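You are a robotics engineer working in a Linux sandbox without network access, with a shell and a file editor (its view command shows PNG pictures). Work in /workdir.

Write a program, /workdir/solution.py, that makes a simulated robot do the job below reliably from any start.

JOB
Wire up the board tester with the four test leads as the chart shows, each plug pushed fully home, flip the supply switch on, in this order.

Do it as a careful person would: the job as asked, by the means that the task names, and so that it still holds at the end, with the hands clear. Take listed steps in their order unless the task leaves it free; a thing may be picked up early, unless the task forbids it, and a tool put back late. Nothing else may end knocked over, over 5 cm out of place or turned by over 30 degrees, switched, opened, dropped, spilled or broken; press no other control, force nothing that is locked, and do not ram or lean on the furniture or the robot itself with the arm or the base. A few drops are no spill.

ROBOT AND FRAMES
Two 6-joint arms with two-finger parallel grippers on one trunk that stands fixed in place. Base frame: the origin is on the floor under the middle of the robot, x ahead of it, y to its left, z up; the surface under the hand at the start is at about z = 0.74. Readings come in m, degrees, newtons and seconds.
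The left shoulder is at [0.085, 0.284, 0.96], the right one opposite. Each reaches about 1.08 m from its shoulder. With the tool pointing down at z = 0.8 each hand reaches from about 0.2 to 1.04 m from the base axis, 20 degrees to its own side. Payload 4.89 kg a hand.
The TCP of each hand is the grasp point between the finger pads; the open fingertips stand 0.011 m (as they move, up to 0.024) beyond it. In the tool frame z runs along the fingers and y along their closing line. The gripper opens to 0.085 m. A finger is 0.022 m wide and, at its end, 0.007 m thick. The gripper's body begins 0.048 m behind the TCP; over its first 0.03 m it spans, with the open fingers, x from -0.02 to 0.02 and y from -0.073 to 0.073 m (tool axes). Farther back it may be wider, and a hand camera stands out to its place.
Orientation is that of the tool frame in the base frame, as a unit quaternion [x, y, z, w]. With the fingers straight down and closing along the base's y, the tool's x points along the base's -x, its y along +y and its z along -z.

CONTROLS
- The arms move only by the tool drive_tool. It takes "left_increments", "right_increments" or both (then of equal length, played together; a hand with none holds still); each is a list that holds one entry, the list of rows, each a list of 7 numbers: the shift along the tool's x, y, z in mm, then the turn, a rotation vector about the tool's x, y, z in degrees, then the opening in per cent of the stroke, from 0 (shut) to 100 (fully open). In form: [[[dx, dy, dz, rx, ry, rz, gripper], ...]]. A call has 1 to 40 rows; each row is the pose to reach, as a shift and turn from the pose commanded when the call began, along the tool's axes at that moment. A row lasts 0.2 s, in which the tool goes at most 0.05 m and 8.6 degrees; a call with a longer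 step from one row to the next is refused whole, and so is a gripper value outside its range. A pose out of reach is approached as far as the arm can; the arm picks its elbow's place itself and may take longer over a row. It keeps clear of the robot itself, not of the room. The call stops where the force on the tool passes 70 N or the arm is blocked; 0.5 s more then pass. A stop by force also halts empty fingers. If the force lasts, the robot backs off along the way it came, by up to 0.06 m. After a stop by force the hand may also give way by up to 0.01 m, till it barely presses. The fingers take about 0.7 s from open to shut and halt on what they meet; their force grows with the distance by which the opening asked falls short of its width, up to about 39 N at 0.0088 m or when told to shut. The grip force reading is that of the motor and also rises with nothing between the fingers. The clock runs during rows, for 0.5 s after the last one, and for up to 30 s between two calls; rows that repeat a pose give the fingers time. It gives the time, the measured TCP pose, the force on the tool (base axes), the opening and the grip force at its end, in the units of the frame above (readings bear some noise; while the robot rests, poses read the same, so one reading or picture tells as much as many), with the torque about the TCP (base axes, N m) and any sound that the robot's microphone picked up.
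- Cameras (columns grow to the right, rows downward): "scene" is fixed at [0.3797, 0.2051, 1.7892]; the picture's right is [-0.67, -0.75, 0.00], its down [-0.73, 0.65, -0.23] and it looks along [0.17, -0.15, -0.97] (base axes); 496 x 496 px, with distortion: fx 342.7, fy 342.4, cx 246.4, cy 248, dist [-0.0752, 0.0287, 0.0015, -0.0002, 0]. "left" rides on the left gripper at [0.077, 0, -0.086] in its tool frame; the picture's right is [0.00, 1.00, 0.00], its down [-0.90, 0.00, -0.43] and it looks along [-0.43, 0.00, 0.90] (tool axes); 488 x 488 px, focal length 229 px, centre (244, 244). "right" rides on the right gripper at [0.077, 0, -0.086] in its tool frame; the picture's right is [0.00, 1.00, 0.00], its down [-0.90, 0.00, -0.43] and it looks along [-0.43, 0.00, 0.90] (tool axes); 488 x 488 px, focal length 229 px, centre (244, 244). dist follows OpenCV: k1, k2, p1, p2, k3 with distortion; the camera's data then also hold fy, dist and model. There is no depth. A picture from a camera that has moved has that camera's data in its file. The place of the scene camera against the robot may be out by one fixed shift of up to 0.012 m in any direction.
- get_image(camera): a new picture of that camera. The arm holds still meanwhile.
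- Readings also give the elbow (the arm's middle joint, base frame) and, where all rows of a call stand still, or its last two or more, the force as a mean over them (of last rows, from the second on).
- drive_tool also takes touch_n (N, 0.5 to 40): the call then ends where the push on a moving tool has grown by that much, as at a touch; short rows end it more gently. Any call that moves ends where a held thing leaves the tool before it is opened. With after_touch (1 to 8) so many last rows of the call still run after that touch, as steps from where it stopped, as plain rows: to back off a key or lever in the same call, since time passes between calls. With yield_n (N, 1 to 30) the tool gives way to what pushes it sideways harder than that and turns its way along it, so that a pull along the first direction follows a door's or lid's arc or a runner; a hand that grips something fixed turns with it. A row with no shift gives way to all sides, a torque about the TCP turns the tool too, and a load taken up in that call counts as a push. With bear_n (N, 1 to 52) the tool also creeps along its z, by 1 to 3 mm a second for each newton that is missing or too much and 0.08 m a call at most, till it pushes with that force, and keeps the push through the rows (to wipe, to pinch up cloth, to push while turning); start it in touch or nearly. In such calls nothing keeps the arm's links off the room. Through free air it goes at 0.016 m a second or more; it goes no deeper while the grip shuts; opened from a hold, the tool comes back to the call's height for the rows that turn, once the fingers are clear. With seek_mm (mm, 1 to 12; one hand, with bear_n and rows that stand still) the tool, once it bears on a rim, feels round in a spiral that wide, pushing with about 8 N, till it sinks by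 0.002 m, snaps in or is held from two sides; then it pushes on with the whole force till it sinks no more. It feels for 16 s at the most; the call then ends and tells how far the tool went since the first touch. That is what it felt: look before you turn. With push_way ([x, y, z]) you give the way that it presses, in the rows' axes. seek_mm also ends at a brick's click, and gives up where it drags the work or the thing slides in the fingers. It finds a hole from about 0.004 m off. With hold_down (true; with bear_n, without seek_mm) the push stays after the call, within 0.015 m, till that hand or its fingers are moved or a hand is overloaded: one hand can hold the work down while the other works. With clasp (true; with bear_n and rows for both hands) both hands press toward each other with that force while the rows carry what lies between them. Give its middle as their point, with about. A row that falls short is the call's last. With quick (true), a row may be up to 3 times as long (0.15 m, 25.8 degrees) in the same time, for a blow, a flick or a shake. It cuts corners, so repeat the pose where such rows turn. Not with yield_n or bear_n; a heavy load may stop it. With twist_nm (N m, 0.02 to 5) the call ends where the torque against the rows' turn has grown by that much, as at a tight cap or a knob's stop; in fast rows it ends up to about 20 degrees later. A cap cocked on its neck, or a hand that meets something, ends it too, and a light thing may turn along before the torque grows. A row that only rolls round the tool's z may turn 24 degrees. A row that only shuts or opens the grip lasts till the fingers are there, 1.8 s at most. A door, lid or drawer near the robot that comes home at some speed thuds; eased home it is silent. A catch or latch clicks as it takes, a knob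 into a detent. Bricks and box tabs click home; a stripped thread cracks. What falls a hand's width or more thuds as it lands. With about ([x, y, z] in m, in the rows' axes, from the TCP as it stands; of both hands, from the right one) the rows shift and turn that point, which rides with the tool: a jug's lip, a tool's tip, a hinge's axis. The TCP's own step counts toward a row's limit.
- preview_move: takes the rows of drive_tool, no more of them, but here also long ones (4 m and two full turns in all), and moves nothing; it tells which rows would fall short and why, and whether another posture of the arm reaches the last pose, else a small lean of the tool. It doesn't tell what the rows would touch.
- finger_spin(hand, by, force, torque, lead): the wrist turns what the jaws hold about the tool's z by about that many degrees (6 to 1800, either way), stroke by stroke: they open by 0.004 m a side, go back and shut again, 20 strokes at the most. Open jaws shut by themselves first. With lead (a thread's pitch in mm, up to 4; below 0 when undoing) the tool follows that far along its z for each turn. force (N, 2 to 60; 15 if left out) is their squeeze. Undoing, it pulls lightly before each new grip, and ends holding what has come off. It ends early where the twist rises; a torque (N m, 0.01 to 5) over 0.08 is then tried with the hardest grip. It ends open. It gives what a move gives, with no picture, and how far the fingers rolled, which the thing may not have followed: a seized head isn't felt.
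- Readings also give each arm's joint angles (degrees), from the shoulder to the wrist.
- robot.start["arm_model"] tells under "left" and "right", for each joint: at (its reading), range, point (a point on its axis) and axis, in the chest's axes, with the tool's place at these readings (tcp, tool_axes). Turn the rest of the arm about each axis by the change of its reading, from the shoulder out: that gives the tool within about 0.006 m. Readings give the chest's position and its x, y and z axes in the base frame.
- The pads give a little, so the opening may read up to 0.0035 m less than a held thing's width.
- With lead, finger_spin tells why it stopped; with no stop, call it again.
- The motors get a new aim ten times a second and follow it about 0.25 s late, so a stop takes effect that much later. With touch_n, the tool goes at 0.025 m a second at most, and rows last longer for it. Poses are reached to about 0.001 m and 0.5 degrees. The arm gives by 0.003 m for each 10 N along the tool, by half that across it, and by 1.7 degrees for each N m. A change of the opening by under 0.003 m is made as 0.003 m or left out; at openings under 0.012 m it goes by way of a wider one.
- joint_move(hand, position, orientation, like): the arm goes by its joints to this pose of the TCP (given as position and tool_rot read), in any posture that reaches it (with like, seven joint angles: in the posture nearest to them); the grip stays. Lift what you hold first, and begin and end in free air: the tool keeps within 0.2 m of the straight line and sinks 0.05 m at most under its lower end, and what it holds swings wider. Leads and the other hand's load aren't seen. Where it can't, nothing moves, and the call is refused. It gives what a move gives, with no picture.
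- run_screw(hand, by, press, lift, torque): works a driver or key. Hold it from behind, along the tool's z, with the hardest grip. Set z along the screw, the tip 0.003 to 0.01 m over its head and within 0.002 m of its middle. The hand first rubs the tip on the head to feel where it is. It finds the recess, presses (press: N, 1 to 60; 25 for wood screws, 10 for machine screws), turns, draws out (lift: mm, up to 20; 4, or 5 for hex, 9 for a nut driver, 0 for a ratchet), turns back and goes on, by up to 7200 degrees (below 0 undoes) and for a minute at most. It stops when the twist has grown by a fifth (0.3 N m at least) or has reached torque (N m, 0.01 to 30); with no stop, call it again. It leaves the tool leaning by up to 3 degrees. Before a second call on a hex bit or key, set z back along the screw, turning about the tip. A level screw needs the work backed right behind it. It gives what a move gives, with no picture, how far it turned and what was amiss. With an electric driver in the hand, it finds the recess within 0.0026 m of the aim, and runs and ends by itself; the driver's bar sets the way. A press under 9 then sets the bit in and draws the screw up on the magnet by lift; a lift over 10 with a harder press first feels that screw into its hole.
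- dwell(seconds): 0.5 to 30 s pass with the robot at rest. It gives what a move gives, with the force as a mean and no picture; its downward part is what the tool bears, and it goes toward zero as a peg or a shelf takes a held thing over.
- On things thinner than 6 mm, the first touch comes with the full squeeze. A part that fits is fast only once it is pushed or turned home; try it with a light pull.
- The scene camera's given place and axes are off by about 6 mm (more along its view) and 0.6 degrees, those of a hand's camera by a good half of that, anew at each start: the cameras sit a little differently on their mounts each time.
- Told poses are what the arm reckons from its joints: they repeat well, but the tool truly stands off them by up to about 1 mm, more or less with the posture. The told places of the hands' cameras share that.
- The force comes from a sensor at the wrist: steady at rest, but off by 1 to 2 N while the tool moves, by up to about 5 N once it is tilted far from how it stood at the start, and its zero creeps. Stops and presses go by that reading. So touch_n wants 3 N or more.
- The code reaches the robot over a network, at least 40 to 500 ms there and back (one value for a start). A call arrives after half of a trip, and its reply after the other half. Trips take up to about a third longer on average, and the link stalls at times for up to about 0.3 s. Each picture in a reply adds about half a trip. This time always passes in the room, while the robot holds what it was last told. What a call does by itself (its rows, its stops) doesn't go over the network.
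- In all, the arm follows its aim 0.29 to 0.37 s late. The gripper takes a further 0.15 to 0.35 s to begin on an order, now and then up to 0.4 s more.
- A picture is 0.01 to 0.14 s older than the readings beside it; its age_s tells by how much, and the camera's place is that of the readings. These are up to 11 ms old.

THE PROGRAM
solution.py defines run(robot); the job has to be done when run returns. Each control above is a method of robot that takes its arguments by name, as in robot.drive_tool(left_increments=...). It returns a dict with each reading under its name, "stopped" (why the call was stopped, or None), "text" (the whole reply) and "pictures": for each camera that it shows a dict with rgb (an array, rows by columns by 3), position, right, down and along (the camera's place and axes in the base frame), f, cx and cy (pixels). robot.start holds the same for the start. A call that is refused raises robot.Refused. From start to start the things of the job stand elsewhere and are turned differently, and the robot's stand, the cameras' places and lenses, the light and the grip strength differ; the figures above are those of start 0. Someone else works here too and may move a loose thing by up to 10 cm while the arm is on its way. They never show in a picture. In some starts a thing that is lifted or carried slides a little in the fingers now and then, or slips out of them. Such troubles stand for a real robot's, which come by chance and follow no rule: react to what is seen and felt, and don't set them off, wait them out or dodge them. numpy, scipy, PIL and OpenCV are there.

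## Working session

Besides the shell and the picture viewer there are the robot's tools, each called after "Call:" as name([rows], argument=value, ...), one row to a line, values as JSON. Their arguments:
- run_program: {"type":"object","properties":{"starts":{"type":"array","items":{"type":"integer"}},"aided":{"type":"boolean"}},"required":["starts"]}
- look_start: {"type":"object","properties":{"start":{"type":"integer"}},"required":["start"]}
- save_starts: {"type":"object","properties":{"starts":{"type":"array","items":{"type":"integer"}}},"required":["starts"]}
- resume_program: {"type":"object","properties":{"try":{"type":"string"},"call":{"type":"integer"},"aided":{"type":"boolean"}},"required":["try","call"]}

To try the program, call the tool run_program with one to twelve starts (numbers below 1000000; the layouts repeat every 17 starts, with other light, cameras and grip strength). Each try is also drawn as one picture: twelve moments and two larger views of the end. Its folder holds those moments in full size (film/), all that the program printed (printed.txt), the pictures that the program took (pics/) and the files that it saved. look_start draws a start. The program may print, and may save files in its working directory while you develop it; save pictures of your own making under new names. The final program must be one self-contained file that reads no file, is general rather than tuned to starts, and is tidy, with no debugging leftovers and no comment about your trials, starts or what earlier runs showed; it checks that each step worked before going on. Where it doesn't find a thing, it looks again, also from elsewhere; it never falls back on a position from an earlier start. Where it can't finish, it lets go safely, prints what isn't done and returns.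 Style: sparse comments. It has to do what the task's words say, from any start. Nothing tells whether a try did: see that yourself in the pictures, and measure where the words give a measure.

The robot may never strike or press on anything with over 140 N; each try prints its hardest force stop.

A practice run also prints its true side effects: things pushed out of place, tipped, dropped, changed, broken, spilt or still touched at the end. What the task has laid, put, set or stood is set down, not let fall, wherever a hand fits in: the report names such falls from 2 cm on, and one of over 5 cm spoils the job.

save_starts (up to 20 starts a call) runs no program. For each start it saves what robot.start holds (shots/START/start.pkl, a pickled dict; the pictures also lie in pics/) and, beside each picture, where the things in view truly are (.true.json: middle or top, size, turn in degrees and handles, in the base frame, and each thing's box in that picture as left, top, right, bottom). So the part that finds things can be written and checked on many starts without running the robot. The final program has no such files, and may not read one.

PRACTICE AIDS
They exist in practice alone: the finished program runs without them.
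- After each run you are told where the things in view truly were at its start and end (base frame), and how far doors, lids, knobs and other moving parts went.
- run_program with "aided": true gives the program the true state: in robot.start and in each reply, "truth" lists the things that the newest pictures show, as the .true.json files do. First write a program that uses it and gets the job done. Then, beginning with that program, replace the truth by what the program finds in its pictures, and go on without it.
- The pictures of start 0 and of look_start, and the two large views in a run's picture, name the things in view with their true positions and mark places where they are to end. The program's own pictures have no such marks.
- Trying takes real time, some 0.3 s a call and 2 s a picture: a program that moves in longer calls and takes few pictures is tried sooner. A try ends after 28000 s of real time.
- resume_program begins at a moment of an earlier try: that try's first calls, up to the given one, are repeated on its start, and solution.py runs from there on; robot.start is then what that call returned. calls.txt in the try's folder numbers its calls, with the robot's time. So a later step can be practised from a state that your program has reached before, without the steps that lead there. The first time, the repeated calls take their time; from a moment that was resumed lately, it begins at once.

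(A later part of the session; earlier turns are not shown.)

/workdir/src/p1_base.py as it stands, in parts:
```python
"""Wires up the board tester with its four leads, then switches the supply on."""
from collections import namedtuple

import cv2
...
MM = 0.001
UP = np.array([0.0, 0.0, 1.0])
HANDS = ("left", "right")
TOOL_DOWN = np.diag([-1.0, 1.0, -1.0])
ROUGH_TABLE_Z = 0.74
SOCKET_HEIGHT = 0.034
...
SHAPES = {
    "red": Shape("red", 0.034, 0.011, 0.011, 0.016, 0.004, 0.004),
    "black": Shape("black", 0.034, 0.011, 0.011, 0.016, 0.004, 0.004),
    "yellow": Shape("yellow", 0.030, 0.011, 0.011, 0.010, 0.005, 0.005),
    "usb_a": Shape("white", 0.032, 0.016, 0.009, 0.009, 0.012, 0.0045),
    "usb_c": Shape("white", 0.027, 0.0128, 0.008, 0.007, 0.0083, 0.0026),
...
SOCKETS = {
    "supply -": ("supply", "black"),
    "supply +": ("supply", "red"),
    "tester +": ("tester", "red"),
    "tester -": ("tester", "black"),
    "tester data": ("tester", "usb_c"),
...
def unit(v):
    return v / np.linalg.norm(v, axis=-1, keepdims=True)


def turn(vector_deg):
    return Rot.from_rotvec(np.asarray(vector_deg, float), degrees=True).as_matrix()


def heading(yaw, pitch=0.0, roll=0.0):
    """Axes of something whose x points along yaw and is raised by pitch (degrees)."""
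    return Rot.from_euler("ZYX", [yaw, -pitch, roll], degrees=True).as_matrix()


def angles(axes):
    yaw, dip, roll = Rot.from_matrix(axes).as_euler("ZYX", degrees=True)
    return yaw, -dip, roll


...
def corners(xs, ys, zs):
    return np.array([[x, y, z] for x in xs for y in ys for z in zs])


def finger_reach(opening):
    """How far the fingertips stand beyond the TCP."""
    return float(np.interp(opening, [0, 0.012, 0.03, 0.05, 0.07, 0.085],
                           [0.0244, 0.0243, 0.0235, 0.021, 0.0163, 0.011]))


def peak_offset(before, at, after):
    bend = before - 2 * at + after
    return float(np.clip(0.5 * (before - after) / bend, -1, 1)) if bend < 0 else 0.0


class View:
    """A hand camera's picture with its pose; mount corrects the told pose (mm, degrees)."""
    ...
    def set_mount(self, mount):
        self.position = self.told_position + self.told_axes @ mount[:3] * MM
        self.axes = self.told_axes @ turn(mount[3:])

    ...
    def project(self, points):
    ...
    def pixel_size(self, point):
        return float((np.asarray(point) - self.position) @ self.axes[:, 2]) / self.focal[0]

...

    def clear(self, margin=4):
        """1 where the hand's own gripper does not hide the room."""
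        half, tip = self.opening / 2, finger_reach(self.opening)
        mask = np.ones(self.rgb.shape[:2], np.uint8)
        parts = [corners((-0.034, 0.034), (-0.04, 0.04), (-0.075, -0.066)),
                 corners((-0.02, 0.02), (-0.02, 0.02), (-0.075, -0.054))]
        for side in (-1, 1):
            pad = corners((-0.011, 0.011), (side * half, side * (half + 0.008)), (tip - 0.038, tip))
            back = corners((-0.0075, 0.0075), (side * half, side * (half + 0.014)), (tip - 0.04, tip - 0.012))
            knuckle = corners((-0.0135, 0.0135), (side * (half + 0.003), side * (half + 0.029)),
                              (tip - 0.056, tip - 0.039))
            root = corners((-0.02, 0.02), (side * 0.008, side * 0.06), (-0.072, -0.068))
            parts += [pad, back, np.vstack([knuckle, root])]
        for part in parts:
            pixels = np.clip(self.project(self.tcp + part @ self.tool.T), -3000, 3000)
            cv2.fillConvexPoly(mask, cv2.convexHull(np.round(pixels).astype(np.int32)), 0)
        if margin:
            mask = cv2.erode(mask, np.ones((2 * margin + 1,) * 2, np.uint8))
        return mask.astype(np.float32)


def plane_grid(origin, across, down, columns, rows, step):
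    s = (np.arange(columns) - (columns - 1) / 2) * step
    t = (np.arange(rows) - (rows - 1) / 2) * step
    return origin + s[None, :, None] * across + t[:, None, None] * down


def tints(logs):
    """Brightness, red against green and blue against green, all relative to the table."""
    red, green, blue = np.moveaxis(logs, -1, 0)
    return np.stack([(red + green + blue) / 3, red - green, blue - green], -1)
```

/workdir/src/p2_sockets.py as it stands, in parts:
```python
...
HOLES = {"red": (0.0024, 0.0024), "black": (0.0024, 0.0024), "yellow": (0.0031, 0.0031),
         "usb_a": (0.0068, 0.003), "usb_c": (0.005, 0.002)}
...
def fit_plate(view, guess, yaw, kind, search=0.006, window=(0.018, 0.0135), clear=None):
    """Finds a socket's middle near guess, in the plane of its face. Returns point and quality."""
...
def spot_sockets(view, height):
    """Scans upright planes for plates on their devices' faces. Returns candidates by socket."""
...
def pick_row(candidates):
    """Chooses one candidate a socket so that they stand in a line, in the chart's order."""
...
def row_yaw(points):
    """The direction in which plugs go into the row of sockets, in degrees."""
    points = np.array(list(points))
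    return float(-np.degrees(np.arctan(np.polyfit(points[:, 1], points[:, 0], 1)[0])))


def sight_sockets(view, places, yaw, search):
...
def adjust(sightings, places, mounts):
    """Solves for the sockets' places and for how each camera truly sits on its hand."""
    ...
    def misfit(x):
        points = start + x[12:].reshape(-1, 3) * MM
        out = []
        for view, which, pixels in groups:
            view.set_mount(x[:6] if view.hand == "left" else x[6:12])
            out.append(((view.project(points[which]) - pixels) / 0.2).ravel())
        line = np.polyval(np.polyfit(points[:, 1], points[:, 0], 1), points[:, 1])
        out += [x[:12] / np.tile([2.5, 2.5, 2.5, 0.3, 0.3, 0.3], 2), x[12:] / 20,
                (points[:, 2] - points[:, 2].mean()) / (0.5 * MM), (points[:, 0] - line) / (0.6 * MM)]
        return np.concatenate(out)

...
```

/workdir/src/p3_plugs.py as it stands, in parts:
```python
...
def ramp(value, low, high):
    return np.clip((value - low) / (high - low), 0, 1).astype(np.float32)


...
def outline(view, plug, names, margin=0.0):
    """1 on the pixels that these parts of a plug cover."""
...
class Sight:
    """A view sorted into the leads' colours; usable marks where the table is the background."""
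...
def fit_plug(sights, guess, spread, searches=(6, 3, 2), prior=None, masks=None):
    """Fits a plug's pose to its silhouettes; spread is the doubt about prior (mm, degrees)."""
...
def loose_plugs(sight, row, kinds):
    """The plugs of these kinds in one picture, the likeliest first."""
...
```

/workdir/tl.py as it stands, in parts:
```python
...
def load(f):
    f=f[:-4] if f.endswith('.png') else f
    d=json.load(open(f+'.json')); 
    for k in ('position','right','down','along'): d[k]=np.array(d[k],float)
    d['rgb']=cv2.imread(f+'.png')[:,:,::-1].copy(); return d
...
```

View /workdir/v/sw.png

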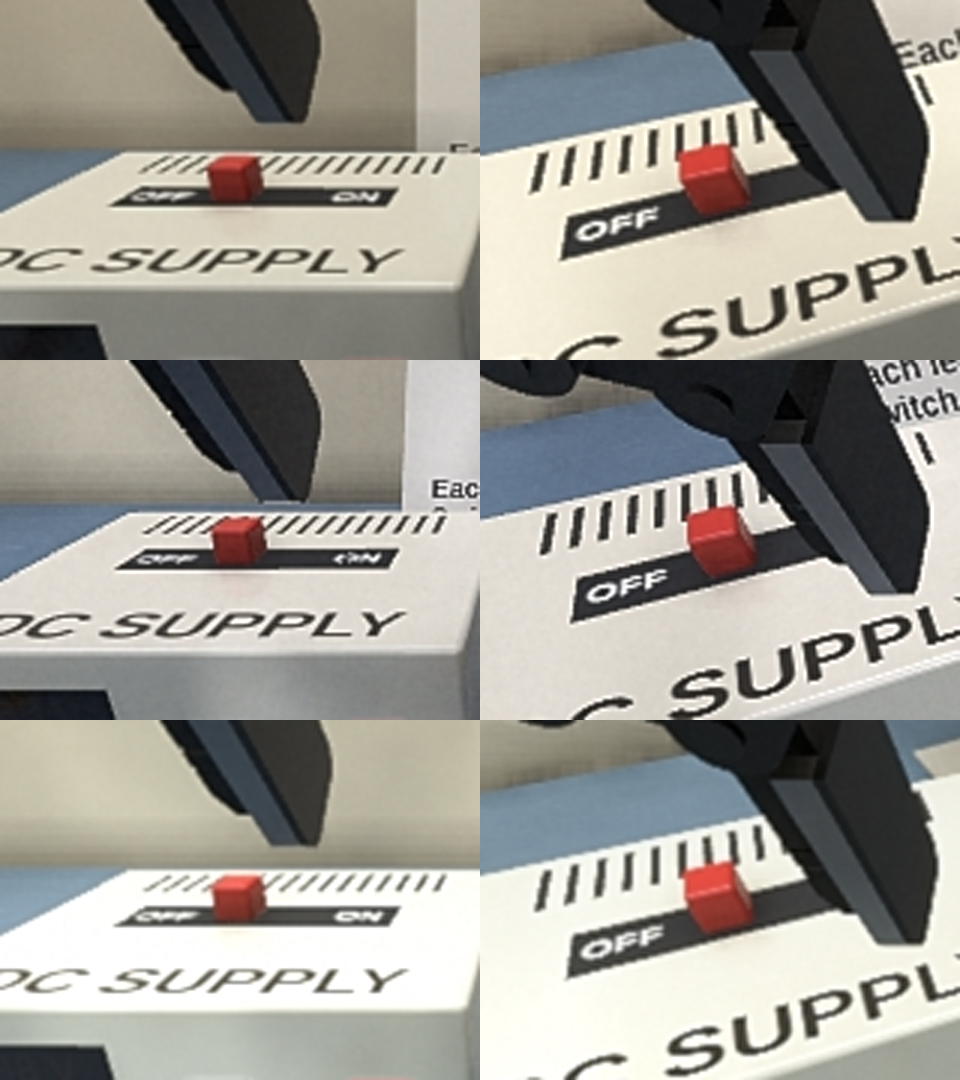

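```bash
cd /workdir; python3 - <<'E'
import pickle,numpy as np
d=pickle.load(open('/workdir/shots/0/start.pkl','rb'))
for h in ('left','right'):
    m=d['arm_model'][h]; print(np.round(m['point'],3).tolist(), m['axis'], m['range'], m['at'], m['slides'])
E
python3 - <<'E'
import re
s=open('/workdir/src/p1_base.py').read()
old=s[s.index("    def clear(self, margin=4):"):s.index("        for part in parts:\n")]
s=s.replace(old,'''    def clear(self, margin=4):
        """1 where the hand's own gripper does not hide the room."""
        mask = np.ones(self.rgb.shape[:2], np.uint8)
''').replace("        for part in parts:\n","        for part in gripper_parts(self.opening):\n")
s=s.replace('''def peak_offset(''','''def gripper_parts(opening):
    """The gripper as convex parts in the tool frame."""
    half, tip = opening / 2, finger_reach(opening)
    parts = [corners((-0.034, 0.034), (-0.04, 0.04), (-0.075, -0.066)),
             corners((-0.02, 0.02), (-0.02, 0.02), (-0.075, -0.054))]
    for side in (-1, 1):
        pad = corners((-0.011, 0.011), (side * half, side * (half + 0.008)), (tip - 0.038, tip))
        back = corners((-0.0075, 0.0075), (side * half, side * (half + 0.014)), (tip - 0.04, tip - 0.012))
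        knuckle = corners((-0.0135, 0.0135), (side * (half + 0.003), side * (half + 0.029)), (tip - 0.056, tip - 0.039))
        root = corners((-0.02, 0.02), (side * 0.008, side * 0.06), (-0.072, -0.068))
        parts += [pad, back, np.vstack([knuckle, root])]
    return parts


def peak_offset(''')
s=s.replace("from collections import namedtuple\n","import re\nfrom collections import Counter, namedtuple\n")
open('/workdir/src/p1_base.py','w').write(s)
E
sed -i 's/np.tile(\[2.5, 2.5, 2.5, 0.3, 0.3, 0.3\], 2)/np.tile([3, 3, 3, 0.3, 0.3, 0.3], 2)/' src/p2_sockets.py
cat > src/p4_arms.py <<'E'


# ---------------------------------------------------------------- arms

OPEN = 0.085
CAMERA_AT = np.array([0.077, 0.0, -0.086])
GIVE_PER_NEWTON = np.array([0.15, 0.15, 0.3]) * MM
GIVE_PER_NEWTON_METRE = 1.7
WRIST_BEHIND_TCP, WRIST_REACH = 0.242, 0.875


class Trouble(Exception):
    """The job cannot go on."""


class Pose(namedtuple("Pose", "at axes")):
    def moved(self, shift):
        return Pose(self.at + shift, self.axes)


def tool_axes(yaw, lean=0.0):
    """Fingers down and closing across yaw; lean tips them forward, away from the camera."""
    return heading(yaw, lean) @ TOOL_DOWN


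def camera_pose(place, yaw, lean):
    axes = tool_axes(yaw, lean)
    return Pose(place - axes @ CAMERA_AT, axes)


class Link:
    """The robot, its newest readings and the sounds heard so far."""

    def __init__(self, robot):
        self.robot, self.reading, self.heard = robot, dict(robot.start), Counter()

    def call(self, control, **arguments):
        reply = getattr(self.robot, control)(**arguments)
        self.reading.update(reply)
        for line in re.findall(r"^heard.*", reply["text"], re.MULTILINE):
            self.heard.update(re.findall(r"[a-z]+", line))
            log('   ', line)  #DEV
        return reply

    def drive(self, plans, **options):
        """Plays lists of poses on one or both arms. Returns why it stopped early, if it did."""
        count = max(map(len, plans.values()))
        for first in range(0, count, 40):
            parts = {arm: [poses[min(i, len(poses) - 1)] for i in range(first, min(first + 40, count))]
                     for arm, poses in plans.items()}
            rows = {arm.hand + "_increments": [[arm.row(pose) for pose in poses]] for arm, poses in parts.items()}
            stopped = self.call("drive_tool", **rows, **options)["stopped"]
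            for arm, poses in parts.items():
                arm.aim = poses[-1]
                if stopped or np.linalg.norm(arm.unloaded().at - arm.aim.at) > 0.002:
                    if not stopped: log('    off aim', arm.hand, ((arm.unloaded().at - arm.aim.at) / MM).round(1), arm.force)  #DEV
                    arm.aim = arm.unloaded()
            if stopped:
                if 'touch_n' not in options and 'bear_n' not in options: log('    STOP', stopped[:200])  #DEV
                return stopped
        return None


class Arm:
    """One arm. Rows count from the commanded pose, so that is tracked as aim."""

    def __init__(self, link, hand):
        self.link, self.hand = link, hand
        self.aim, self.opening, self.mount = self.pose, OPEN, np.zeros(6)
        chest = np.array(link.reading["chest axes"]).T
        self.base = link.reading["chest position"] + chest @ link.reading["arm_model"][hand]["point"][0]
        self.rest = Pose(np.array([0.45, np.sign(self.base[1]) * 0.42, ROUGH_TABLE_Z + 0.3]), TOOL_DOWN)

    def read(self, name):
        return np.array(self.link.reading[f"{self.hand}_{name}"], float)

    @property
    def pose(self):
        return Pose(self.read("position"), Rot.from_quat(self.read("tool_rot")).as_matrix())

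    @property
    def force(self):
        return self.read("ft_force")

    @property
    def width(self):
        return float(self.read("grip_width"))

    def unloaded(self):
        """Where the tool would stand if nothing pushed on it."""
        at, axes = self.pose
        return Pose(at - axes @ (axes.T @ self.force * GIVE_PER_NEWTON),
                    turn(-self.read("torque") * GIVE_PER_NEWTON_METRE) @ axes)

    def stretch(self, pose):
        """How far the wrist would stand beyond its easy reach."""
        wrist = pose.at - WRIST_BEHIND_TCP * pose.axes[:, 2]
        return np.linalg.norm((wrist - self.base)[:2]) - WRIST_REACH

    def least_lean(self, at, yaw):
        return next((lean for lean in range(0, 24, 4) if self.stretch(Pose(at, tool_axes(yaw, lean))) < 0), 24)

    def row(self, pose):
        shift = self.aim.axes.T @ (pose.at - self.aim.at) / MM
        spin = Rot.from_matrix(self.aim.axes.T @ pose.axes).as_rotvec(degrees=True)
        return [*map(float, shift), *map(float, spin), float(100 * self.opening / OPEN)]

    def plan(self, path, step=0.04, hold=1):
        poses, last = [], self.aim
        for pose in path:
            shift = pose.at - last.at
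            spin = Rot.from_matrix(last.axes.T @ pose.axes).as_rotvec(degrees=True)
            count = int(max(np.linalg.norm(shift) / step, np.linalg.norm(spin) / 7.5)) + 1
            poses += [Pose(last.at + shift * share, last.axes @ turn(spin * share))
                      for share in np.arange(1, count + 1) / count] + [pose] * hold
            last = pose
        return poses

    def move(self, *path, step=0.04, hold=1, **options):
        return self.link.drive({self: self.plan(path, step, hold)}, **options)

    def feel(self, shift, newtons, step=0.001):
        """Creeps along shift until the push has grown by so much. True if it has."""
        return bool(self.move(self.aim.moved(shift), step=step, hold=0, touch_n=newtons))

    def grip(self, opening):
        self.opening = opening
        self.link.drive({self: [self.aim]})

    def ease(self):
        """Takes off whatever push the tool exerts."""
        if np.linalg.norm(self.force) > 3:
            self.move(self.pose)

    def look(self):
        picture = self.link.call("get_image", camera=self.hand)["pictures"][self.hand]
        view = View(picture, self.hand, *self.pose, self.width, self.mount)
        dev_view(self, view)  #DEV
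        return view
E
cat > src/p5_grips.py <<'E'


# ---------------------------------------------------------------- grips

DEVICE_HEIGHT = 0.074
FINGER_HALF_WIDTH, FINGER_THICKNESS = 0.011, 0.007
OVER_CORD = 0.0048
Grip = namedtuple("Grip", "cost pose opening height")


def seated_plug(row, socket, kind, out=0.0):
    """A plug in line with a socket, so far out from fully home."""
    return Plug(kind, socket - (SHAPES[kind].length / 2 + out) * row.inward, heading(row.yaw), 1.0)


def pin_tip(plug):
    shape = SHAPES[plug.kind]
    return plug.centre + (shape.length / 2 + shape.pin) * plug.axes[:, 0]


def into_tool(plug, pose):
    return plug._replace(centre=pose.axes.T @ (plug.centre - pose.at), axes=pose.axes.T @ plug.axes)


def out_of_tool(held, pose):
    return held._replace(centre=pose.at + pose.axes @ held.centre, axes=pose.axes @ held.axes)


def tool_for(held, plug):
    """The tool's pose that brings a held plug to this place."""
    axes = plug.axes @ held.axes.T
    return Pose(plug.centre - axes @ held.centre, axes)


def squared(held):
    """The pads turn a plug until its sides lie flat on them."""
    ahead, across = unit(held.axes[:, 0] * [1, 0, 1]), np.array([0.0, 1.0, 0.0])
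    return held._replace(axes=np.column_stack([ahead, across, np.cross(ahead, across)]))


def clutter(sight, row, plug):
    """Maps the table round a plug, a cell a millimetre: anything at all, and things thicker than a cord."""
    view, flat = sight.view, heading(angles(plug.axes)[0])
    foot = np.append(plug.centre[:2], row.table + 0.002)
    pixels = view.project(plane_grid(foot, flat[:, 0], flat[:, 1], 121, 81, MM))
    others = sight.stuff * sight.open * (1 - outline(view, plug, ("body", "pin", "sleeve"), 1.5))
    anything = (view.read(others, pixels) > 0.5).astype(np.uint8)
    thick = cv2.morphologyEx(anything, cv2.MORPH_OPEN, cv2.getStructuringElement(cv2.MORPH_ELLIPSE, (9, 9)))
    return anything, thick


def device_clearance(row, pose, opening):
    """How far the gripper keeps from the faces of the devices."""
    least = np.inf
    for part in gripper_parts(opening):
        points = pose.at + part @ pose.axes.T
        share = np.linspace(0, 1, 9)[:, None, None, None]
        points = (points[:, None] * share + points[None] * (1 - share)).reshape(-1, 3)
        least = min(least, row.gap(points[points[:, 2] < row.table + DEVICE_HEIGHT]).min(initial=np.inf))
    return least


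def grip_pose(plug, offset, lean, opening, lowest):
    """The tool's pose with the pads' middle at offset along a plug and their low corner at this height."""
    yaw = angles(plug.axes)[0]
    axes = tool_axes(yaw, lean)
    tips = plug.centre + offset * heading(yaw)[:, 0]
    tips[2] = lowest + FINGER_HALF_WIDTH * np.sin(np.radians(lean))
    return Pose(tips - finger_reach(opening) * axes[:, 2], axes)


def plan_grip(arm, sight, row, plug, least_lean):
    """Picks where along a plug the fingers find room. A cost above 1 means that something is in the way."""
    shape = SHAPES[plug.kind]
    anything, thick = clutter(sight, row, plug)
    along, beside = np.meshgrid(np.arange(-60, 61) * MM, np.abs(np.arange(-40, 41)) * MM)
    rear = -shape.length / 2
    grips = []
    for offset in np.arange(-rear - FINGER_HALF_WIDTH - 0.004, rear - 0.002, -0.002):
        for play in (0.005, 0.003):
            opening = shape.width + 2 * play
            zone = ((np.abs(along - offset) < FINGER_HALF_WIDTH + 0.001) & (beside > shape.width / 2)
                    & (beside < opening / 2 + FINGER_THICKNESS + 0.001))
            cord, body = anything[zone].sum(), thick[zone].sum()
            for lean in range(least_lean, 29, 4):
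                pose = grip_pose(plug, offset, lean, opening, row.table)
                room = device_clearance(row, pose, opening)
                if room > 0.003:
                    break
            cost = (0.6 * ((offset + 0.004) / shape.length * 2) ** 2 + 0.1 * (play < 0.004) + 0.02 * (lean - least_lean)
                    + (1 + cord / 150) * (cord > 8) + cord / 40 * (cord <= 8) + (3 + body / 30) * (body > 8)
                    + 5 * (room < 0.003))
            grips.append(Grip(cost, pose, opening, OVER_CORD * (cord > 8)))
    return min(grips, key=lambda grip: grip.cost)
E
cat > src/p6_job.py <<'E'


# ---------------------------------------------------------------- the job

TRAVEL_HEIGHT, HOVER_HEIGHT, CARRY_HEIGHT = 0.125, 0.095, 0.045
CARRY_GAP, STANDOFF = 0.075, 0.045
LIKELY = 0.68
SURVEYS = [(0.60, 0.21, 0.24, 25), (0.50, 0.15, 0.24, 25), (0.66, 0.30, 0.30, 15), (0.62, 0.13, 0.32, 30)]
# Camera places for measuring the sockets: gap, side, height, yaw, lean.
CLOSE_VIEWS = [(0.17, 0.0, 0.16, 0, 40), (0.14, -0.07, 0.2, 25, 15), (0.14, 0.07, 0.2, -25, 15), (0.11, 0.0, 0.22, 0, 0),
               (0.2, 0.0, 0.27, 0, 0)]
KNOB_HEIGHT, KNOB_SIZE, KNOB_TRAVEL = 0.077, 0.012, 0.014


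class Job:
    def __init__(self, robot):
        self.link = Link(robot)
        self.arms = [Arm(self.link, hand) for hand in HANDS]
        self.row, self.sockets = None, {}
        self.loose, self.filled, self.home = [], set(), set()
        self.setbacks, self.held, self.switched = [], None, False

    # ------------------------------------------------------------ looking

    def look_with_both(self, poses):
        self.link.drive({arm: arm.plan([pose]) for arm, pose in zip(self.arms, poses)})
        return [arm.look() for arm in self.arms]

    def find_sockets(self):
        views, candidates, places = [], {}, {}

        def take(poses):
            nonlocal places
            views.extend(self.look_with_both(poses))
            if len(places) < len(SOCKETS):
                for view in views[-2:]:
                    for name, found in spot_sockets(view, ROUGH_TABLE_Z + SOCKET_HEIGHT).items():
                        candidates.setdefault(name, []).extend(found)
                places = pick_row(candidates)

        for x, y, height, lean in SURVEYS:
            take([Pose(np.array([x, side * y, ROUGH_TABLE_Z + height]), tool_axes(0, lean)) for side in (1, -1)])
            if len(places) < 5:
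                continue
            row = Row(places)
            line = np.polyfit([list(SOCKETS).index(name) for name in places], row.side(list(places.values())), 1)
            for gap, side, height, yaw, lean in CLOSE_VIEWS:
                take([camera_pose(row.point(gap, middle + side, height), row.yaw + yaw, lean)
                      for middle in np.polyval(line, [1.5, 5.6])])
            if len(places) == len(SOCKETS) and self.measure(views, places):
                for view in views:
                    self.notice(view)
                return
        raise Trouble("the sockets were not found")

    def measure(self, views, places):
        """Settles the sockets' places together with the cameras' true mounts."""
        mounts = {arm.hand: np.zeros(6) for arm in self.arms}
        for search in (0.014, 0.004):
            for view in views:
                view.set_mount(mounts[view.hand])
            yaw = row_yaw(places.values())
            sightings = [sighting for view in views for sighting in sight_sockets(view, places, yaw, search)]
            counts = Counter(name for _, name, _ in sightings)
            if min(counts[name] for name in SOCKETS) < 2:
                return False
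            places, mounts, error = adjust(sightings, places, mounts)
            log('measure', len(sightings), round(error, 2), mounts['left'].round(1), mounts['right'].round(1), round(row_yaw(places.values()), 2))  #DEV
        for arm in self.arms:
            arm.mount = mounts[arm.hand]
        self.sockets, self.row = places, Row(places)
        dev_sockets(self)  #DEV
        return error < 0.6

    def seated(self, name, out=0.0):
        return seated_plug(self.row, self.sockets[name], SOCKETS[name][1], out)

    def empty(self, kind=None):
        return [name for name in SOCKETS if name not in self.filled and kind in (None, SOCKETS[name][1])]

    def notice(self, view, least=LIKELY):
        """Updates what is known of the loose plugs. Returns the sight and the plugs in it."""
        row = self.row
        sight = Sight(view, row, [self.seated(name) for name in self.filled])
        kinds = [kind for kind in SHAPES if self.empty(kind)]
        found = [plug for plug in loose_plugs(sight, row, kinds) if plug.quality > least and row.gap(plug.centre) < 0.3]

        def outdated(plug):
            ends = view.project(plug.centre + np.outer([-0.035, 0, 0.02], plug.axes[:, 0]))
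            in_view = view.pixel_size(plug.centre) < 0.0011 and view.read(sight.open, ends[None]).min() > 0.9
            return in_view or any(np.linalg.norm(new.centre - plug.centre) < 0.02 for new in found)

        self.loose = found + [plug for plug in self.loose if not outdated(plug)]
        return sight, found

    def search(self):
        """Sweeps the table for plugs that are still wanted, a second time from other angles."""
        sides = self.row.side(list(self.sockets.values()))
        for gap, yaw, least in ((0.19, 0, LIKELY), (0.12, 35, 0.6), (0.24, -35, 0.55)):
            stops = np.arange(sides.max() + 0.16, sides.min() - 0.2, -0.14)
            nearness = [min(abs(side - self.row.side(self.sockets[name])) for name in self.empty()) for side in stops]
            for side in stops[np.argsort(nearness)]:
                place = self.row.point(gap, side, 0.225)
                arm = self.take_arm(place)
                self.travel(arm, camera_pose(place, self.row.yaw + yaw, 8))
                self.notice(arm.look(), least)
                if self.choose():
                    return
        raise Trouble("a plug was not found")

    # ------------------------------------------------------------ moving about

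    def take_arm(self, *places):
        """The arm that reaches these places best; the other one gets out of its way."""
        arm, other = sorted(self.arms, key=lambda arm: max(np.linalg.norm((p - arm.base)[:2]) for p in places))
        self.park(other)
        return arm

    def travel(self, arm, pose, opening=OPEN):
        """Takes the empty hand to a pose, keeping above the devices."""
        floor = self.row.table + HOVER_HEIGHT if self.row else ROUGH_TABLE_Z + TRAVEL_HEIGHT
        if arm.aim.at[2] < floor - 0.002:
            arm.move(arm.aim.moved((floor - arm.aim.at[2]) * UP))
        arm.opening = opening
        path = [pose]
        if np.linalg.norm((pose.at - arm.aim.at)[:2]) > 0.1:
            floor += TRAVEL_HEIGHT - HOVER_HEIGHT
            path = [end.moved(max(floor - end.at[2], 0) * UP) for end in (arm.aim, pose)] + path
        arm.link.drive({arm: arm.plan(path, hold=0) + [pose]})

    def park(self, arm):
        if np.linalg.norm(arm.aim.at - arm.rest.at) > 0.01:
            self.travel(arm, arm.rest)

    def hover(self, arm, plug, lean=0):
        yaw = angles(plug.axes)[0]
        at = np.append(plug.centre[:2], self.row.table + HOVER_HEIGHT)
        self.travel(arm, Pose(at, tool_axes(yaw, max(lean, arm.least_lean(at, yaw)))))
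        return arm.look()

    # ------------------------------------------------------------ picking up

    def setbacks_at(self, plug):
        return sum(np.linalg.norm(plug.centre - place) < 0.02 for place in self.setbacks)

    def choose(self):
        """The next plug and its socket: first those that would end up under other plugs' cords."""
        row, options = self.row, []
        for plug in self.loose:
            others = [other for other in self.loose if other is not plug and self.empty(other.kind)]
            for name in self.empty(plug.kind):
                side = row.side(self.sockets[name])
                cost = 0.1 * list(SOCKETS).index(name) + 2 * row.gap(plug.centre) + 2 * (1 - plug.quality)
                cost += 2.5 * self.setbacks_at(plug)
                cost += sum(row.gap(other.centre) < 0.12 and abs(row.side(other.centre) - side) < 0.035 for other in others)
                cost += any((row.side(plug.centre) - row.side(mate.centre)) * (side - row.side(self.sockets[twin])) < 0
                            for mate in others if mate.kind == plug.kind for twin in self.empty(plug.kind))
                options.append((cost, len(options), plug, name))
        return min(options)[2:] if options else None

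    def close_in(self, arm, plug):
        """Brings the camera squarely behind a plug. Returns the sight and the plug as it lies now."""
        for _ in range(3):
            self.loose = [other for other in self.loose if other is not plug]
            sight, found = self.notice(self.hover(arm, plug), min(LIKELY, plug.quality) - 0.1)
            found = [new for new in found if new.kind == plug.kind and np.linalg.norm(new.centre - plug.centre) < 0.04]
            if not found:
                break
            before, plug = plug, max(found, key=lambda new: new.quality)
            if np.linalg.norm(plug.centre - before.centre) < 0.012 and plug.axes[:, 0] @ before.axes[:, 0] > 0.98:
                return sight, plug
        return None, None

    def pick_up(self, arm, plug, grip):
        shape, pose = SHAPES[plug.kind], grip.pose
        arm.opening = grip.opening
        arm.move(Pose(np.append(pose.at[:2], arm.aim.at[2]), pose.axes), pose.moved(0.02 * UP), step=0.025)
        touched = arm.feel((grip.height - 0.02 if grip.height else -0.0225) * UP, 3.5, 0.0015)
        height = arm.pose.at[2] - pose.at[2]
        log('  down', touched, round(height / MM, 1), 'xy', ((arm.pose.at - pose.at)[:2] / MM).round(1))  #DEV
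        if height > shape.height - 0.0025:
            return False
        if touched and abs(height) < 0.0018:
            self.row.table += height
            plug = plug._replace(centre=plug.centre + height * UP)
        if touched:
            arm.move(Pose(np.append(pose.at[:2], arm.pose.at[2] + 0.0007), pose.axes), hold=0)
        arm.grip(0.0)
        log('  shut', arm.width, arm.read('finger_force'), arm.force)  #DEV
        if abs(arm.width - shape.width) > 0.0016:
            arm.grip(grip.opening)
            return False
        held = squared(into_tool(plug, arm.pose))
        self.held = held._replace(centre=held.centre * [1, 0, 1])
        self.held, _ = self.see_held(arm, arm.look(), (2, 1.5, 0.2, 0.3, 0.3, 0.3))
        return True

    def see_held(self, arm, view, spread, searches=(4, 2)):
        """The held plug's pose in the tool as a picture shows it, and how well it fits."""
        guess = out_of_tool(self.held, arm.pose)
        plug = fit_plug([Sight(view, self.row)], guess, np.array(spread), searches, masks=[view.clear(1)])
        log('  held', (guess.axes.T @ (plug.centre - guess.centre) / MM).round(1), np.round(angles(guess.axes.T @ plug.axes), 1), round(plug.quality, 2), 'in tool', (into_tool(plug, arm.pose).centre / MM).round(1))  #DEV
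        dev_plug(view, plug)  #DEV
        return (squared(into_tool(plug, arm.pose)) if plug.quality > 0.5 else self.held), plug.quality

    def holding(self, arm):
        return self.held is not None and abs(arm.width - SHAPES[self.held.kind].width) < 0.0025

    def let_go(self, arm):
        arm.ease()
        arm.grip(SHAPES[self.held.kind].width + 0.012)
        self.held = None

    def set_down(self, arm):
        """Lays the held plug on the table, well in front of the devices."""
        plug = out_of_tool(self.held, arm.pose)
        back = max(0.13 - self.row.gap(plug.centre), 0)
        arm.move(arm.aim.moved(-back * self.row.inward), step=0.015)
        arm.feel((self.row.table - plug.centre[2]) * UP, 3.5, 0.002)
        self.loose.append(out_of_tool(self.held, arm.pose))
        self.let_go(arm)

    # ------------------------------------------------------------ plugging in

    def carry(self, arm, name):
        """Carries the held plug low over the table to just in front of its socket."""
        row, plug, end = self.row, out_of_tool(self.held, arm.pose), self.seated(name)
        shape = SHAPES[plug.kind]
        gap, clear = row.gap(plug.centre), CARRY_GAP + shape.length / 2 + shape.pin
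        here, there = row.side(plug.centre), row.side(end.centre)
        path = [plug._replace(centre=row.point(gap, here, CARRY_HEIGHT)),
                plug._replace(centre=row.point(max(gap, clear), here, CARRY_HEIGHT)),
                end._replace(centre=row.point(clear, there, CARRY_HEIGHT)),
                self.seated(name, shape.pin + STANDOFF)]
        arm.move(*(tool_for(self.held, place) for place in path), step=0.015)
        return self.holding(arm)

    def line_up(self, arm, name):
        """Measures plug and socket in one picture. Returns where the socket is, or None if the plug has shifted."""
        view, row, kind = arm.look(), self.row, self.held.kind
        before = self.held
        seen, quality = self.see_held(arm, view, (1.5, 1.5, 0.2, 0.3, 0.3, 0.3))
        if quality < 0.7 or np.linalg.norm(seen.centre - before.centre) > 0.0015:
            seen, quality = self.see_held(arm, view, (8, 1.5, 2.5, 0.3, 5, 0.3), (12, 6, 3, 2))
        self.held = seen
        socket = self.sockets[name]
        window = [size + 0.0025 for size in HOLES[kind]]
        point, fit = fit_plate(view, socket, row.yaw, kind, 0.003, window, view.clear(0))
        log('  socket seen', ((point - socket) / MM).round(1), round(fit, 2))  #DEV
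        if fit > 0.8:
            socket = socket + (point - socket) @ row.left * row.left
        return np.append(socket[:2], row.table + SOCKET_HEIGHT)

    def depth(self, arm, socket):
        return (pin_tip(out_of_tool(self.held, arm.pose)) - socket) @ self.row.inward

    def enter(self, arm, socket):
        """Brings the pin into its hole, feeling for it if it meets the rim."""
        row, kind = self.row, self.held.kind
        pin, snaps = SHAPES[kind].pin, self.link.heard["snap"]
        front = tool_for(self.held, seated_plug(row, socket, kind, pin + 0.005))
        arm.move(front, step=0.015)
        if not self.holding(arm):
            return False
        dev_tip(self, arm, socket, 'front')  #DEV
        arm.feel((pin + 0.007) * row.inward, 6)
        dev_tip(self, arm, socket, 'probe')  #DEV
        if self.link.heard["snap"] == snaps and self.depth(arm, socket) < 0.0035:
            axes = arm.aim.axes
            why = arm.move(arm.aim, bear_n=10, seek_mm=4, push_way=(axes.T @ row.inward).tolist(),
                           about=pin_tip(self.held).tolist())
            dev_tip(self, arm, socket, 'seek', (why or '')[30:130])  #DEV
        return self.holding(arm) and (self.link.heard["snap"] > snaps or self.depth(arm, socket) > 0.0025)

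    def press(self, arm, socket, snaps):
        """Pushes harder and harder until the plug snaps home."""
        pin = SHAPES[self.held.kind].pin
        for newtons in (16, 28, 40):
            if self.link.heard["snap"] > snaps or not self.holding(arm):
                break
            left = max(pin - self.depth(arm, socket), 0)
            arm.feel((left + 0.003 + newtons * GIVE_PER_NEWTON[0]) * self.row.inward, newtons)
            dev_tip(self, arm, socket, 'press %d' % newtons)  #DEV
        return self.link.heard["snap"] > snaps

    def plug_in(self, plug, name):
        arm = self.take_arm(plug.centre, self.seated(name).centre)
        log('plug', name, arm.hand, plug.kind, plug.centre.round(3), round(angles(plug.axes)[0]), 'q', round(plug.quality, 2))  #DEV
        sight, plug = self.close_in(arm, plug)
        if plug is None:
            log('  not there')  #DEV
            return
        lean = max(arm.least_lean(plug.centre, angles(plug.axes)[0]), arm.least_lean(self.seated(name).centre, self.row.yaw))
        grip = plan_grip(arm, sight, self.row, plug, lean)
        dev_grip(self, sight, plug, grip)  #DEV
        tried = self.setbacks_at(plug)
        self.setbacks.append(plug.centre)
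        if grip.cost > 1.2 and not tried or not self.pick_up(arm, plug, grip):
            return
        self.loose = [other for other in self.loose if other is not plug]
        snaps = self.link.heard["snap"]
        if self.carry(arm, name):
            socket = self.line_up(arm, name)
            if self.enter(arm, socket) and self.press(arm, socket, snaps):
                arm.ease()  #DEV
                dev_tip(self, arm, socket, 'HOME')  #DEV
                self.filled.add(name)
                self.home.add(name)
                self.let_go(arm)
                return
        log('  FAILED', name, arm.width)  #DEV
        if self.holding(arm):
            self.set_down(arm)
        else:
            self.loose.append(out_of_tool(self.held, arm.pose))
            self.let_go(arm)

    def wire(self):
        for _ in range(30):
            if not self.empty():
                return
            if not self.choose():
                self.search()
            self.plug_in(*self.choose())
        raise Trouble("a plug would not go in")

    # ------------------------------------------------------------ the switch

    def find_knob(self, view):
        row = self.row
        middle = np.mean([self.sockets[name] for name in SOCKETS if SOCKETS[name][0] == "supply"], axis=0)
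        grid = plane_grid(row.point(-0.06, row.side(middle), KNOB_HEIGHT), row.inward, row.left, 100, 220, MM)
        _, red, blue = np.moveaxis(tints(view.logs), -1, 0)
        knob = view.read(ramp(red + 0.55 * blue, 0.4, 0.7) * view.clear(), view.project(grid))
        count, labels, stats, _ = cv2.connectedComponentsWithStats((knob > 0.5).astype(np.uint8))
        blobs = [i for i in range(1, count) if 90 < stats[i, cv2.CC_STAT_AREA] < 600
                 and 9 < stats[i, cv2.CC_STAT_HEIGHT] < 22]
        log('  knob blobs', stats[1:].tolist())  #DEV
        return grid[labels == blobs[0]].mean(axis=0) if len(blobs) == 1 else None

    def see_knob(self, arm, side):
        for gap, shift, lean in ((0.03, 0.0, 12), (0.07, 0.03, 25), (0.0, -0.03, 5)):
            self.travel(arm, camera_pose(self.row.point(gap, side + shift, 0.25), self.row.yaw, lean))
            knob = self.find_knob(arm.look())
            if knob is not None:
                return knob
        raise Trouble("the supply switch was not found")

    def switch_on(self):
        row, socket = self.row, self.sockets["supply -"]
        arm = self.take_arm(socket)
        off = knob = self.see_knob(arm, row.side(socket))
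        log('knob', knob.round(4))  #DEV
        axes = tool_axes(row.yaw, max(12, arm.least_lean(knob, row.yaw)))
        for newtons in (25, 40, 55):
            tips = knob + (KNOB_SIZE / 2 + FINGER_THICKNESS + 0.008) * row.left
            beside = Pose(tips - finger_reach(0) * axes[:, 2], axes)
            self.travel(arm, beside.moved(0.04 * UP), 0.0)
            arm.move(beside.moved(0.012 * UP))
            if arm.feel(-0.022 * UP, 3.5, 0.0015):
                arm.move(arm.aim.moved(0.0025 * UP))
            log('  beside', ((arm.pose.at - beside.at) / MM).round(1))  #DEV
            travel = KNOB_TRAVEL - row.side(off) + row.side(knob)
            shift = -(0.012 + travel + newtons * GIVE_PER_NEWTON[1]) * row.left
            t = arm.feel(shift, min(newtons, 40))
            log('  pushed', t, ((arm.pose.at - beside.at) / MM).round(1), arm.force)  #DEV
            arm.move(arm.aim.moved(0.004 * row.left), arm.aim.moved(0.004 * row.left + 0.04 * UP))
            knob = self.see_knob(arm, row.side(socket))
            log('  knob moved', ((knob - off) / MM).round(1))  #DEV
            if row.side(off) - row.side(knob) > KNOB_TRAVEL - 0.0015:
                self.switched = True
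                return
        raise Trouble("the supply switch would not move")

    def finish(self):
        """Leaves both hands empty and clear of everything."""
        for arm in self.arms:
            if arm.opening == 0 and self.holding(arm):
                self.set_down(arm)
            self.park(arm)


def run(robot):
    job = Job(robot)
    dev_start(job)  #DEV
    try:
        job.find_sockets()
        job.wire()
        job.switch_on()
    except (Trouble, robot.Refused) as trouble:
        print("Stopped:", trouble)
    job.finish()
    dev_end(job)  #DEV
    undone = [f"plug in {name}" for name in SOCKETS if name not in job.home] + ["switch on"] * (not job.switched)
    print("Not done: " + ", ".join(undone) if undone else "All leads are in and the supply is on.")
E
cat > src/z_dev.py <<'E'


# dev helpers
import pickle
np.set_printoptions(linewidth=200, suppress=True)
DEV = {'job': None, 'n': 0, 'views': [], 'log': [], 'truth': {}}


def log(*a):
    t = DEV['job'].link.reading['time_s'] if DEV['job'] else 0
    DEV['log'].append('%6.1f ' % t + ' '.join(map(str, a)))
    with open('log.txt', 'a') as f:
        f.write(DEV['log'][-1] + '\n')


def dev_start(job):
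    DEV['job'] = job


def dev_view(arm, view):
    DEV['n'] += 1
    view.n = DEV['n']
    job = DEV['job']
    d = dict(rgb=view.rgb.astype(np.uint8), position=view.told_position, right=view.told_axes[:, 0], down=view.told_axes[:, 1], along=view.told_axes[:, 2],
             f=view.focal[0], fy=view.focal[1], cx=view.centre[0] + 0.5, cy=view.centre[1] + 0.5, dist=view.dist)
    rec = dict(picture=d, hand=view.hand, tcp=view.tcp, tool=view.tool, opening=view.opening, mount=arm.mount, sockets=job.sockets,
               table=job.row.table if job.row else None, filled=set(job.filled), held=tuple(job.held) if job.held else None,
               truth=job.link.reading.get('truth'), t=job.link.reading['time_s'])
    pickle.dump(rec, open('view%03d.pkl' % view.n, 'wb'))


def dev_sockets(job):
    log('sockets', ' '.join(str((p * 1000).round(1).tolist()) for p in job.sockets.values()))


def dev_plug(view, plug):
    pass


def dev_grip(job, sight, plug, grip):
    held = into_tool(plug, grip.pose)
    log('  view', sight.view.n, 'plug', (plug.centre * 1000).round(1), np.round(angles(plug.axes), 1), 'q', round(plug.quality, 2), 'grip cost', round(grip.cost, 2), 'in tool', (held.centre * 1000).round(1),
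        'lean', round(angles(grip.pose.axes @ TOOL_DOWN)[1]), 'open', round(grip.opening * 1000), 'high' if grip.height else '')


def dev_tip(job, arm, socket, tag, more=''):
    plug = out_of_tool(job.held, arm.pose)
    d = (pin_tip(plug) - socket) @ heading(job.row.yaw) / MM
    log('  %-8s' % tag, d.round(1), np.round(angles(heading(job.row.yaw).T @ plug.axes), 1), arm.force, arm.width, more)


def dev_end(job):
    log('end', dict(job.link.heard))
    print('time', job.link.reading['time_s'], 'views', DEV['n'], 'seeks', sum(' seek ' in l for l in DEV['log']), 'failed', sum('FAILED' in l for l in DEV['log']))
E
cat > build.py <<'E'
import glob, sys
final = len(sys.argv) > 1 and sys.argv[1] == 'final'
src = ''.join(open(f).read() for f in sorted(glob.glob('/workdir/src/p*.py')))
if final:
    src = ''.join(l for l in src.splitlines(True) if not l.rstrip().endswith('#DEV'))
else:
    src += open('/workdir/src/z_dev.py').read()
compile(src, 'solution.py', 'exec')
open('/workdir/solution.py', 'w').write(src)
print(len(src.splitlines()), 'lines', 'final' if final else 'dev')
E
python3 build.py; python3 -m pyflakes solution.py 2>/dev/null | head
```

```text
[[0.06, 0.42, 0.0], [0.084, 0.284, 0.0], [0.084, 0.284, 0.0], [0.059, 0.413, 0.425], [0.445, 0.482, 0.428], [0.468, 0.357, 0.428], [0.566, 0.375, 0.328]] [[0.0, 0.0, -1.0], [-0.1777, 0.9841, 0.0], [0.0, 0.0, 0.0], [-0.1777, 0.9841, 0.0], [0.1777, -0.9841, 0.0], [0.9841, 0.1777, 0.0], [0.0, 0.0002, 1.0]] [[-170.0, 170.0], [-95.0, 112.0], [0.0, 0.0], [2.0, 164.0], [-66.0, 273.0], [-170.0, 170.0], [-175.0, 175.0]] [-10.24, -0.28, 0.0, 89.83, 89.54, 89.99, -10.25] [False, False, False, False, False, False, False]
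[[0.06, -0.42, 0.0], [0.02, -0.288, 0.0], [0.02, -0.288, 0.0], [0.112, -0.397, 0.421], [0.487, -0.282, 0.413], [0.45, -0.16, 0.413], [0.545, -0.131, 0.313]] [[0.0, 0.0, 1.0], [-0.2937, 0.9559, 0.0], [0.0, 0.0, 0.0], [-0.2937, 0.9559, 0.0], [0.2937, -0.9559, 0.0], [-0.9559, -0.2937, 0.0001], [0.0, -0.0003, -1.0]] [[-170.0, 170.0], [-95.0, 112.0], [0.0, 0.0], [2.0, 164.0], [-66.0, 273.0], [-170.0, 170.0], [-175.0, 175.0]] [17.08, 7.67, 0.0, 83.5, 91.17, 90.02, 17.11] [False, False, False, False, False, False, False]
1268 lines dev
```

Call:
run_program(starts=[0,3,7,13], aided=true)

```text
start 0: the program ran to its end; ended at 354 s after 173 calls; force stops 0; side effects: none; picture: runs/006_start0/film.png
truly, at the start (base frame, m): black test lead middle [0.48, 0.367, 0.742]; black test plug middle [0.616, 0.357, 0.745], turned -116.0 degrees; black test plug middle [0.573, 0.267, 0.745], turned -116.0 degrees; red test lead middle [0.549, 0.055, 0.743]; red test plug middle [0.621, 0.171, 0.745], turned -54.0 degrees; red test plug middle [0.681, 0.091, 0.745], turned -53.0 degrees; white test lead middle [0.516, 0.02, 0.743]; white test plug middle [0.65, 0.011, 0.745], turned -113.0 degrees; white test plug middle [0.605, -0.078, 0.744], turned -116.0 degrees; yellow test lead middle [0.385, -0.225, 0.737]; yellow test plug middle [0.513, -0.186, 0.745], turned -95.0 degrees; yellow test plug middle [0.503, -0.286, 0.745], turned -95.0 degrees; supply switch middle [0.786, 0.297, 0.817], slid to 0.0 (shut 0.0, open 0.014)
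truly, at the end (base frame, m): black test lead middle [0.585, 0.174, 0.756]; black test plug middle [0.703, 0.28, 0.774], turned -90.0 degrees; black test plug middle [0.703, 0.067, 0.774], turned -90.0 degrees; red test lead middle [0.589, 0.136, 0.755]; red test plug middle [0.703, 0.232, 0.774], turned -90.0 degrees; red test plug middle [0.703, 0.115, 0.774], turned -90.0 degrees; white test lead middle [0.599, -0.023, 0.758]; white test plug middle [0.701, -0.008, 0.774], turned -90.0 degrees; white test plug middle [0.7, -0.137, 0.774], turned -90.0 degrees; yellow test lead middle [0.58, -0.274, 0.756]; yellow test plug middle [0.702, -0.213, 0.774], turned -90.0 degrees; yellow test plug middle [0.702, -0.345, 0.774], turned -90.0 degrees; supply switch middle [0.786, 0.283, 0.817], slid to 0.014 (shut 0.0, open 0.014); reject tray middle [0.656, 0.65, 0.751], turned -90.0 degrees
truly, parts that move: supply switch slides from 0 (shut) to 14 (open) mm: 0 at the start, 0 to 14 on the way, 14 at the end
time 353.8 views 43 seeks 0 failed 0
All leads are in and the supply is on.

start 3: the program ran to its end; ended at 323 s after 169 calls; force stops 0; side effects: none; picture: runs/006_start3/film.png
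truly, at the start (base frame, m): black test lead middle [0.491, 0.309, 0.742]; black test plug middle [0.616, 0.364, 0.745], turned -88.0 degrees; black test plug middle [0.62, 0.264, 0.745], turned -88.0 degrees; red test lead middle [0.554, 0.155, 0.742]; red test plug middle [0.689, 0.131, 0.745], turned -122.0 degrees; red test plug middle [0.636, 0.046, 0.745], turned -122.0 degrees; white test lead middle [0.476, -0.148, 0.742]; white test plug middle [0.581, -0.066, 0.744], turned -74.0 degrees; white test plug middle [0.608, -0.162, 0.744], turned -74.0 degrees; yellow test lead middle [0.461, -0.318, 0.742]; yellow test plug middle [0.575, -0.248, 0.745], turned -80.0 degrees; yellow test plug middle [0.592, -0.347, 0.745], turned -80.0 degrees; supply switch middle [0.786, 0.247, 0.817], slid to 0.0 (shut 0.0, open 0.014)
truly, at the end (base frame, m): black test lead middle [0.584, 0.121, 0.757]; black test plug middle [0.703, 0.23, 0.774], turned -90.0 degrees; black test plug middle [0.703, 0.017, 0.774], turned -90.0 degrees; red test lead middle [0.578, 0.125, 0.754]; red test plug middle [0.703, 0.182, 0.774], turned -90.0 degrees; red test plug middle [0.703, 0.065, 0.774], turned -90.0 degrees; white test lead middle [0.579, -0.117, 0.755]; white test plug middle [0.701, -0.058, 0.774], turned -90.0 degrees; white test plug middle [0.699, -0.187, 0.774], turned -90.0 degrees; yellow test lead middle [0.58, -0.324, 0.756]; yellow test plug middle [0.702, -0.263, 0.774], turned -90.0 degrees; yellow test plug middle [0.702, -0.395, 0.774], turned -90.0 degrees; supply switch middle [0.786, 0.233, 0.817], slid to 0.014 (shut 0.0, open 0.014)
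truly, parts that move: supply switch slides from 0 (shut) to 14 (open) mm: 0 at the start, 0 to 14 on the way, 14 at the end
time 323.1 views 41 seeks 2 failed 0
All leads are in and the supply is on.

start 7: the program ran to its end; ended at 423 s after 199 calls; force stops 0; side effects: none; picture: runs/006_start7/film.png
truly, at the start (base frame, m): black test lead middle [0.588, 0.249, 0.742]; black test plug middle [0.721, 0.28, 0.745], turned -98.0 degrees; black test plug middle [0.707, 0.181, 0.745], turned -98.0 degrees; red test lead middle [0.63, 0.055, 0.742]; red test plug middle [0.744, 0.131, 0.745], turned -78.0 degrees; red test plug middle [0.765, 0.033, 0.745], turned -78.0 degrees; white test lead middle [0.645, -0.125, 0.742]; white test plug middle [0.735, -0.027, 0.744], turned -64.0 degrees; white test plug middle [0.778, -0.117, 0.744], turned -64.0 degrees; yellow test lead middle [0.641, -0.335, 0.742]; yellow test plug middle [0.727, -0.233, 0.745], turned -62.0 degrees; yellow test plug middle [0.774, -0.321, 0.745], turned -62.0 degrees; supply switch middle [0.886, 0.247, 0.817], slid to 0.0 (shut 0.0, open 0.014)
truly, at the end (base frame, m): black test lead middle [0.684, 0.125, 0.757]; black test plug middle [0.803, 0.23, 0.774], turned -90.0 degrees; black test plug middle [0.803, 0.017, 0.774], turned -90.0 degrees; red test lead middle [0.679, 0.113, 0.755]; red test plug middle [0.803, 0.182, 0.774], turned -90.0 degrees; red test plug middle [0.803, 0.065, 0.774], turned -90.0 degrees; white test lead middle [0.679, -0.117, 0.755]; white test plug middle [0.8, -0.058, 0.773], turned -90.0 degrees; white test plug middle [0.8, -0.187, 0.773], turned -90.0 degrees; yellow test lead middle [0.68, -0.334, 0.756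]; yellow test plug middle [0.802, -0.263, 0.774], turned -90.0 degrees; yellow test plug middle [0.802, -0.395, 0.774], turned -90.0 degrees; supply switch middle [0.886, 0.233, 0.817], slid to 0.014 (shut 0.0, open 0.014)
truly, parts that move: supply switch slides from 0 (shut) to 14 (open) mm: 0 at the start, 0 to 14 on the way, 14 at the end
time 423.2 views 45 seeks 4 failed 2
All leads are in and the supply is on.

start 13: the program ran to its end; ended at 478 s after 288 calls; force stops 0; side effects: none; picture: runs/006_start13/film.png
truly, at the start (base frame, m): black test lead middle [0.593, 0.265, 0.742]; black test plug middle [0.711, 0.333, 0.745], turned -82.0 degrees; black test plug middle [0.726, 0.234, 0.745], turned -82.0 degrees; red test lead middle [0.67, 0.146, 0.742]; red test plug middle [0.796, 0.199, 0.745], turned -88.0 degrees; red test plug middle [0.799, 0.099, 0.745], turned -88.0 degrees; white test lead middle [0.593, 0.035, 0.742]; white test plug middle [0.726, 0.03, 0.744], turned -114.0 degrees; white test plug middle [0.685, -0.061, 0.744], turned -114.0 degrees; yellow test lead middle [0.651, -0.334, 0.742]; yellow test plug middle [0.73, -0.226, 0.745], turned -58.0 degrees; yellow test plug middle [0.783, -0.311, 0.745], turned -58.0 degrees; supply switch middle [0.936, 0.297, 0.817], slid to 0.0 (shut 0.0, open 0.014)
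truly, at the end (base frame, m): black test lead middle [0.677, 0.286, 0.749]; black test plug middle [0.853, 0.28, 0.774], turned -90.0 degrees; black test plug middle [0.726, 0.234, 0.745], turned -82.0 degrees; red test lead middle [0.728, 0.18, 0.756]; red test plug middle [0.853, 0.232, 0.774], turned -90.0 degrees; red test plug middle [0.853, 0.115, 0.774], turned -90.0 degrees; white test lead middle [0.729, -0.077, 0.756]; white test plug middle [0.851, -0.008, 0.774], turned -90.0 degrees; white test plug middle [0.849, -0.137, 0.774], turned -90.0 degrees; yellow test lead middle [0.73, -0.283, 0.756]; yellow test plug middle [0.852, -0.213, 0.774], turned -90.0 degrees; yellow test plug middle [0.852, -0.345, 0.774], turned -90.0 degrees; supply switch middle [0.936, 0.297, 0.817], slid to 0.0 (shut 0.0, open 0.014)
truly, parts that move: supply switch slides from 0 (shut) to 14 (open) mm: 0 at the start, 0 to 0 on the way, 0 at the end
Stopped: a plug would not go in
time 478.4 views 108 seeks 3 failed 1
Not done: plug in tester -, switch on
```

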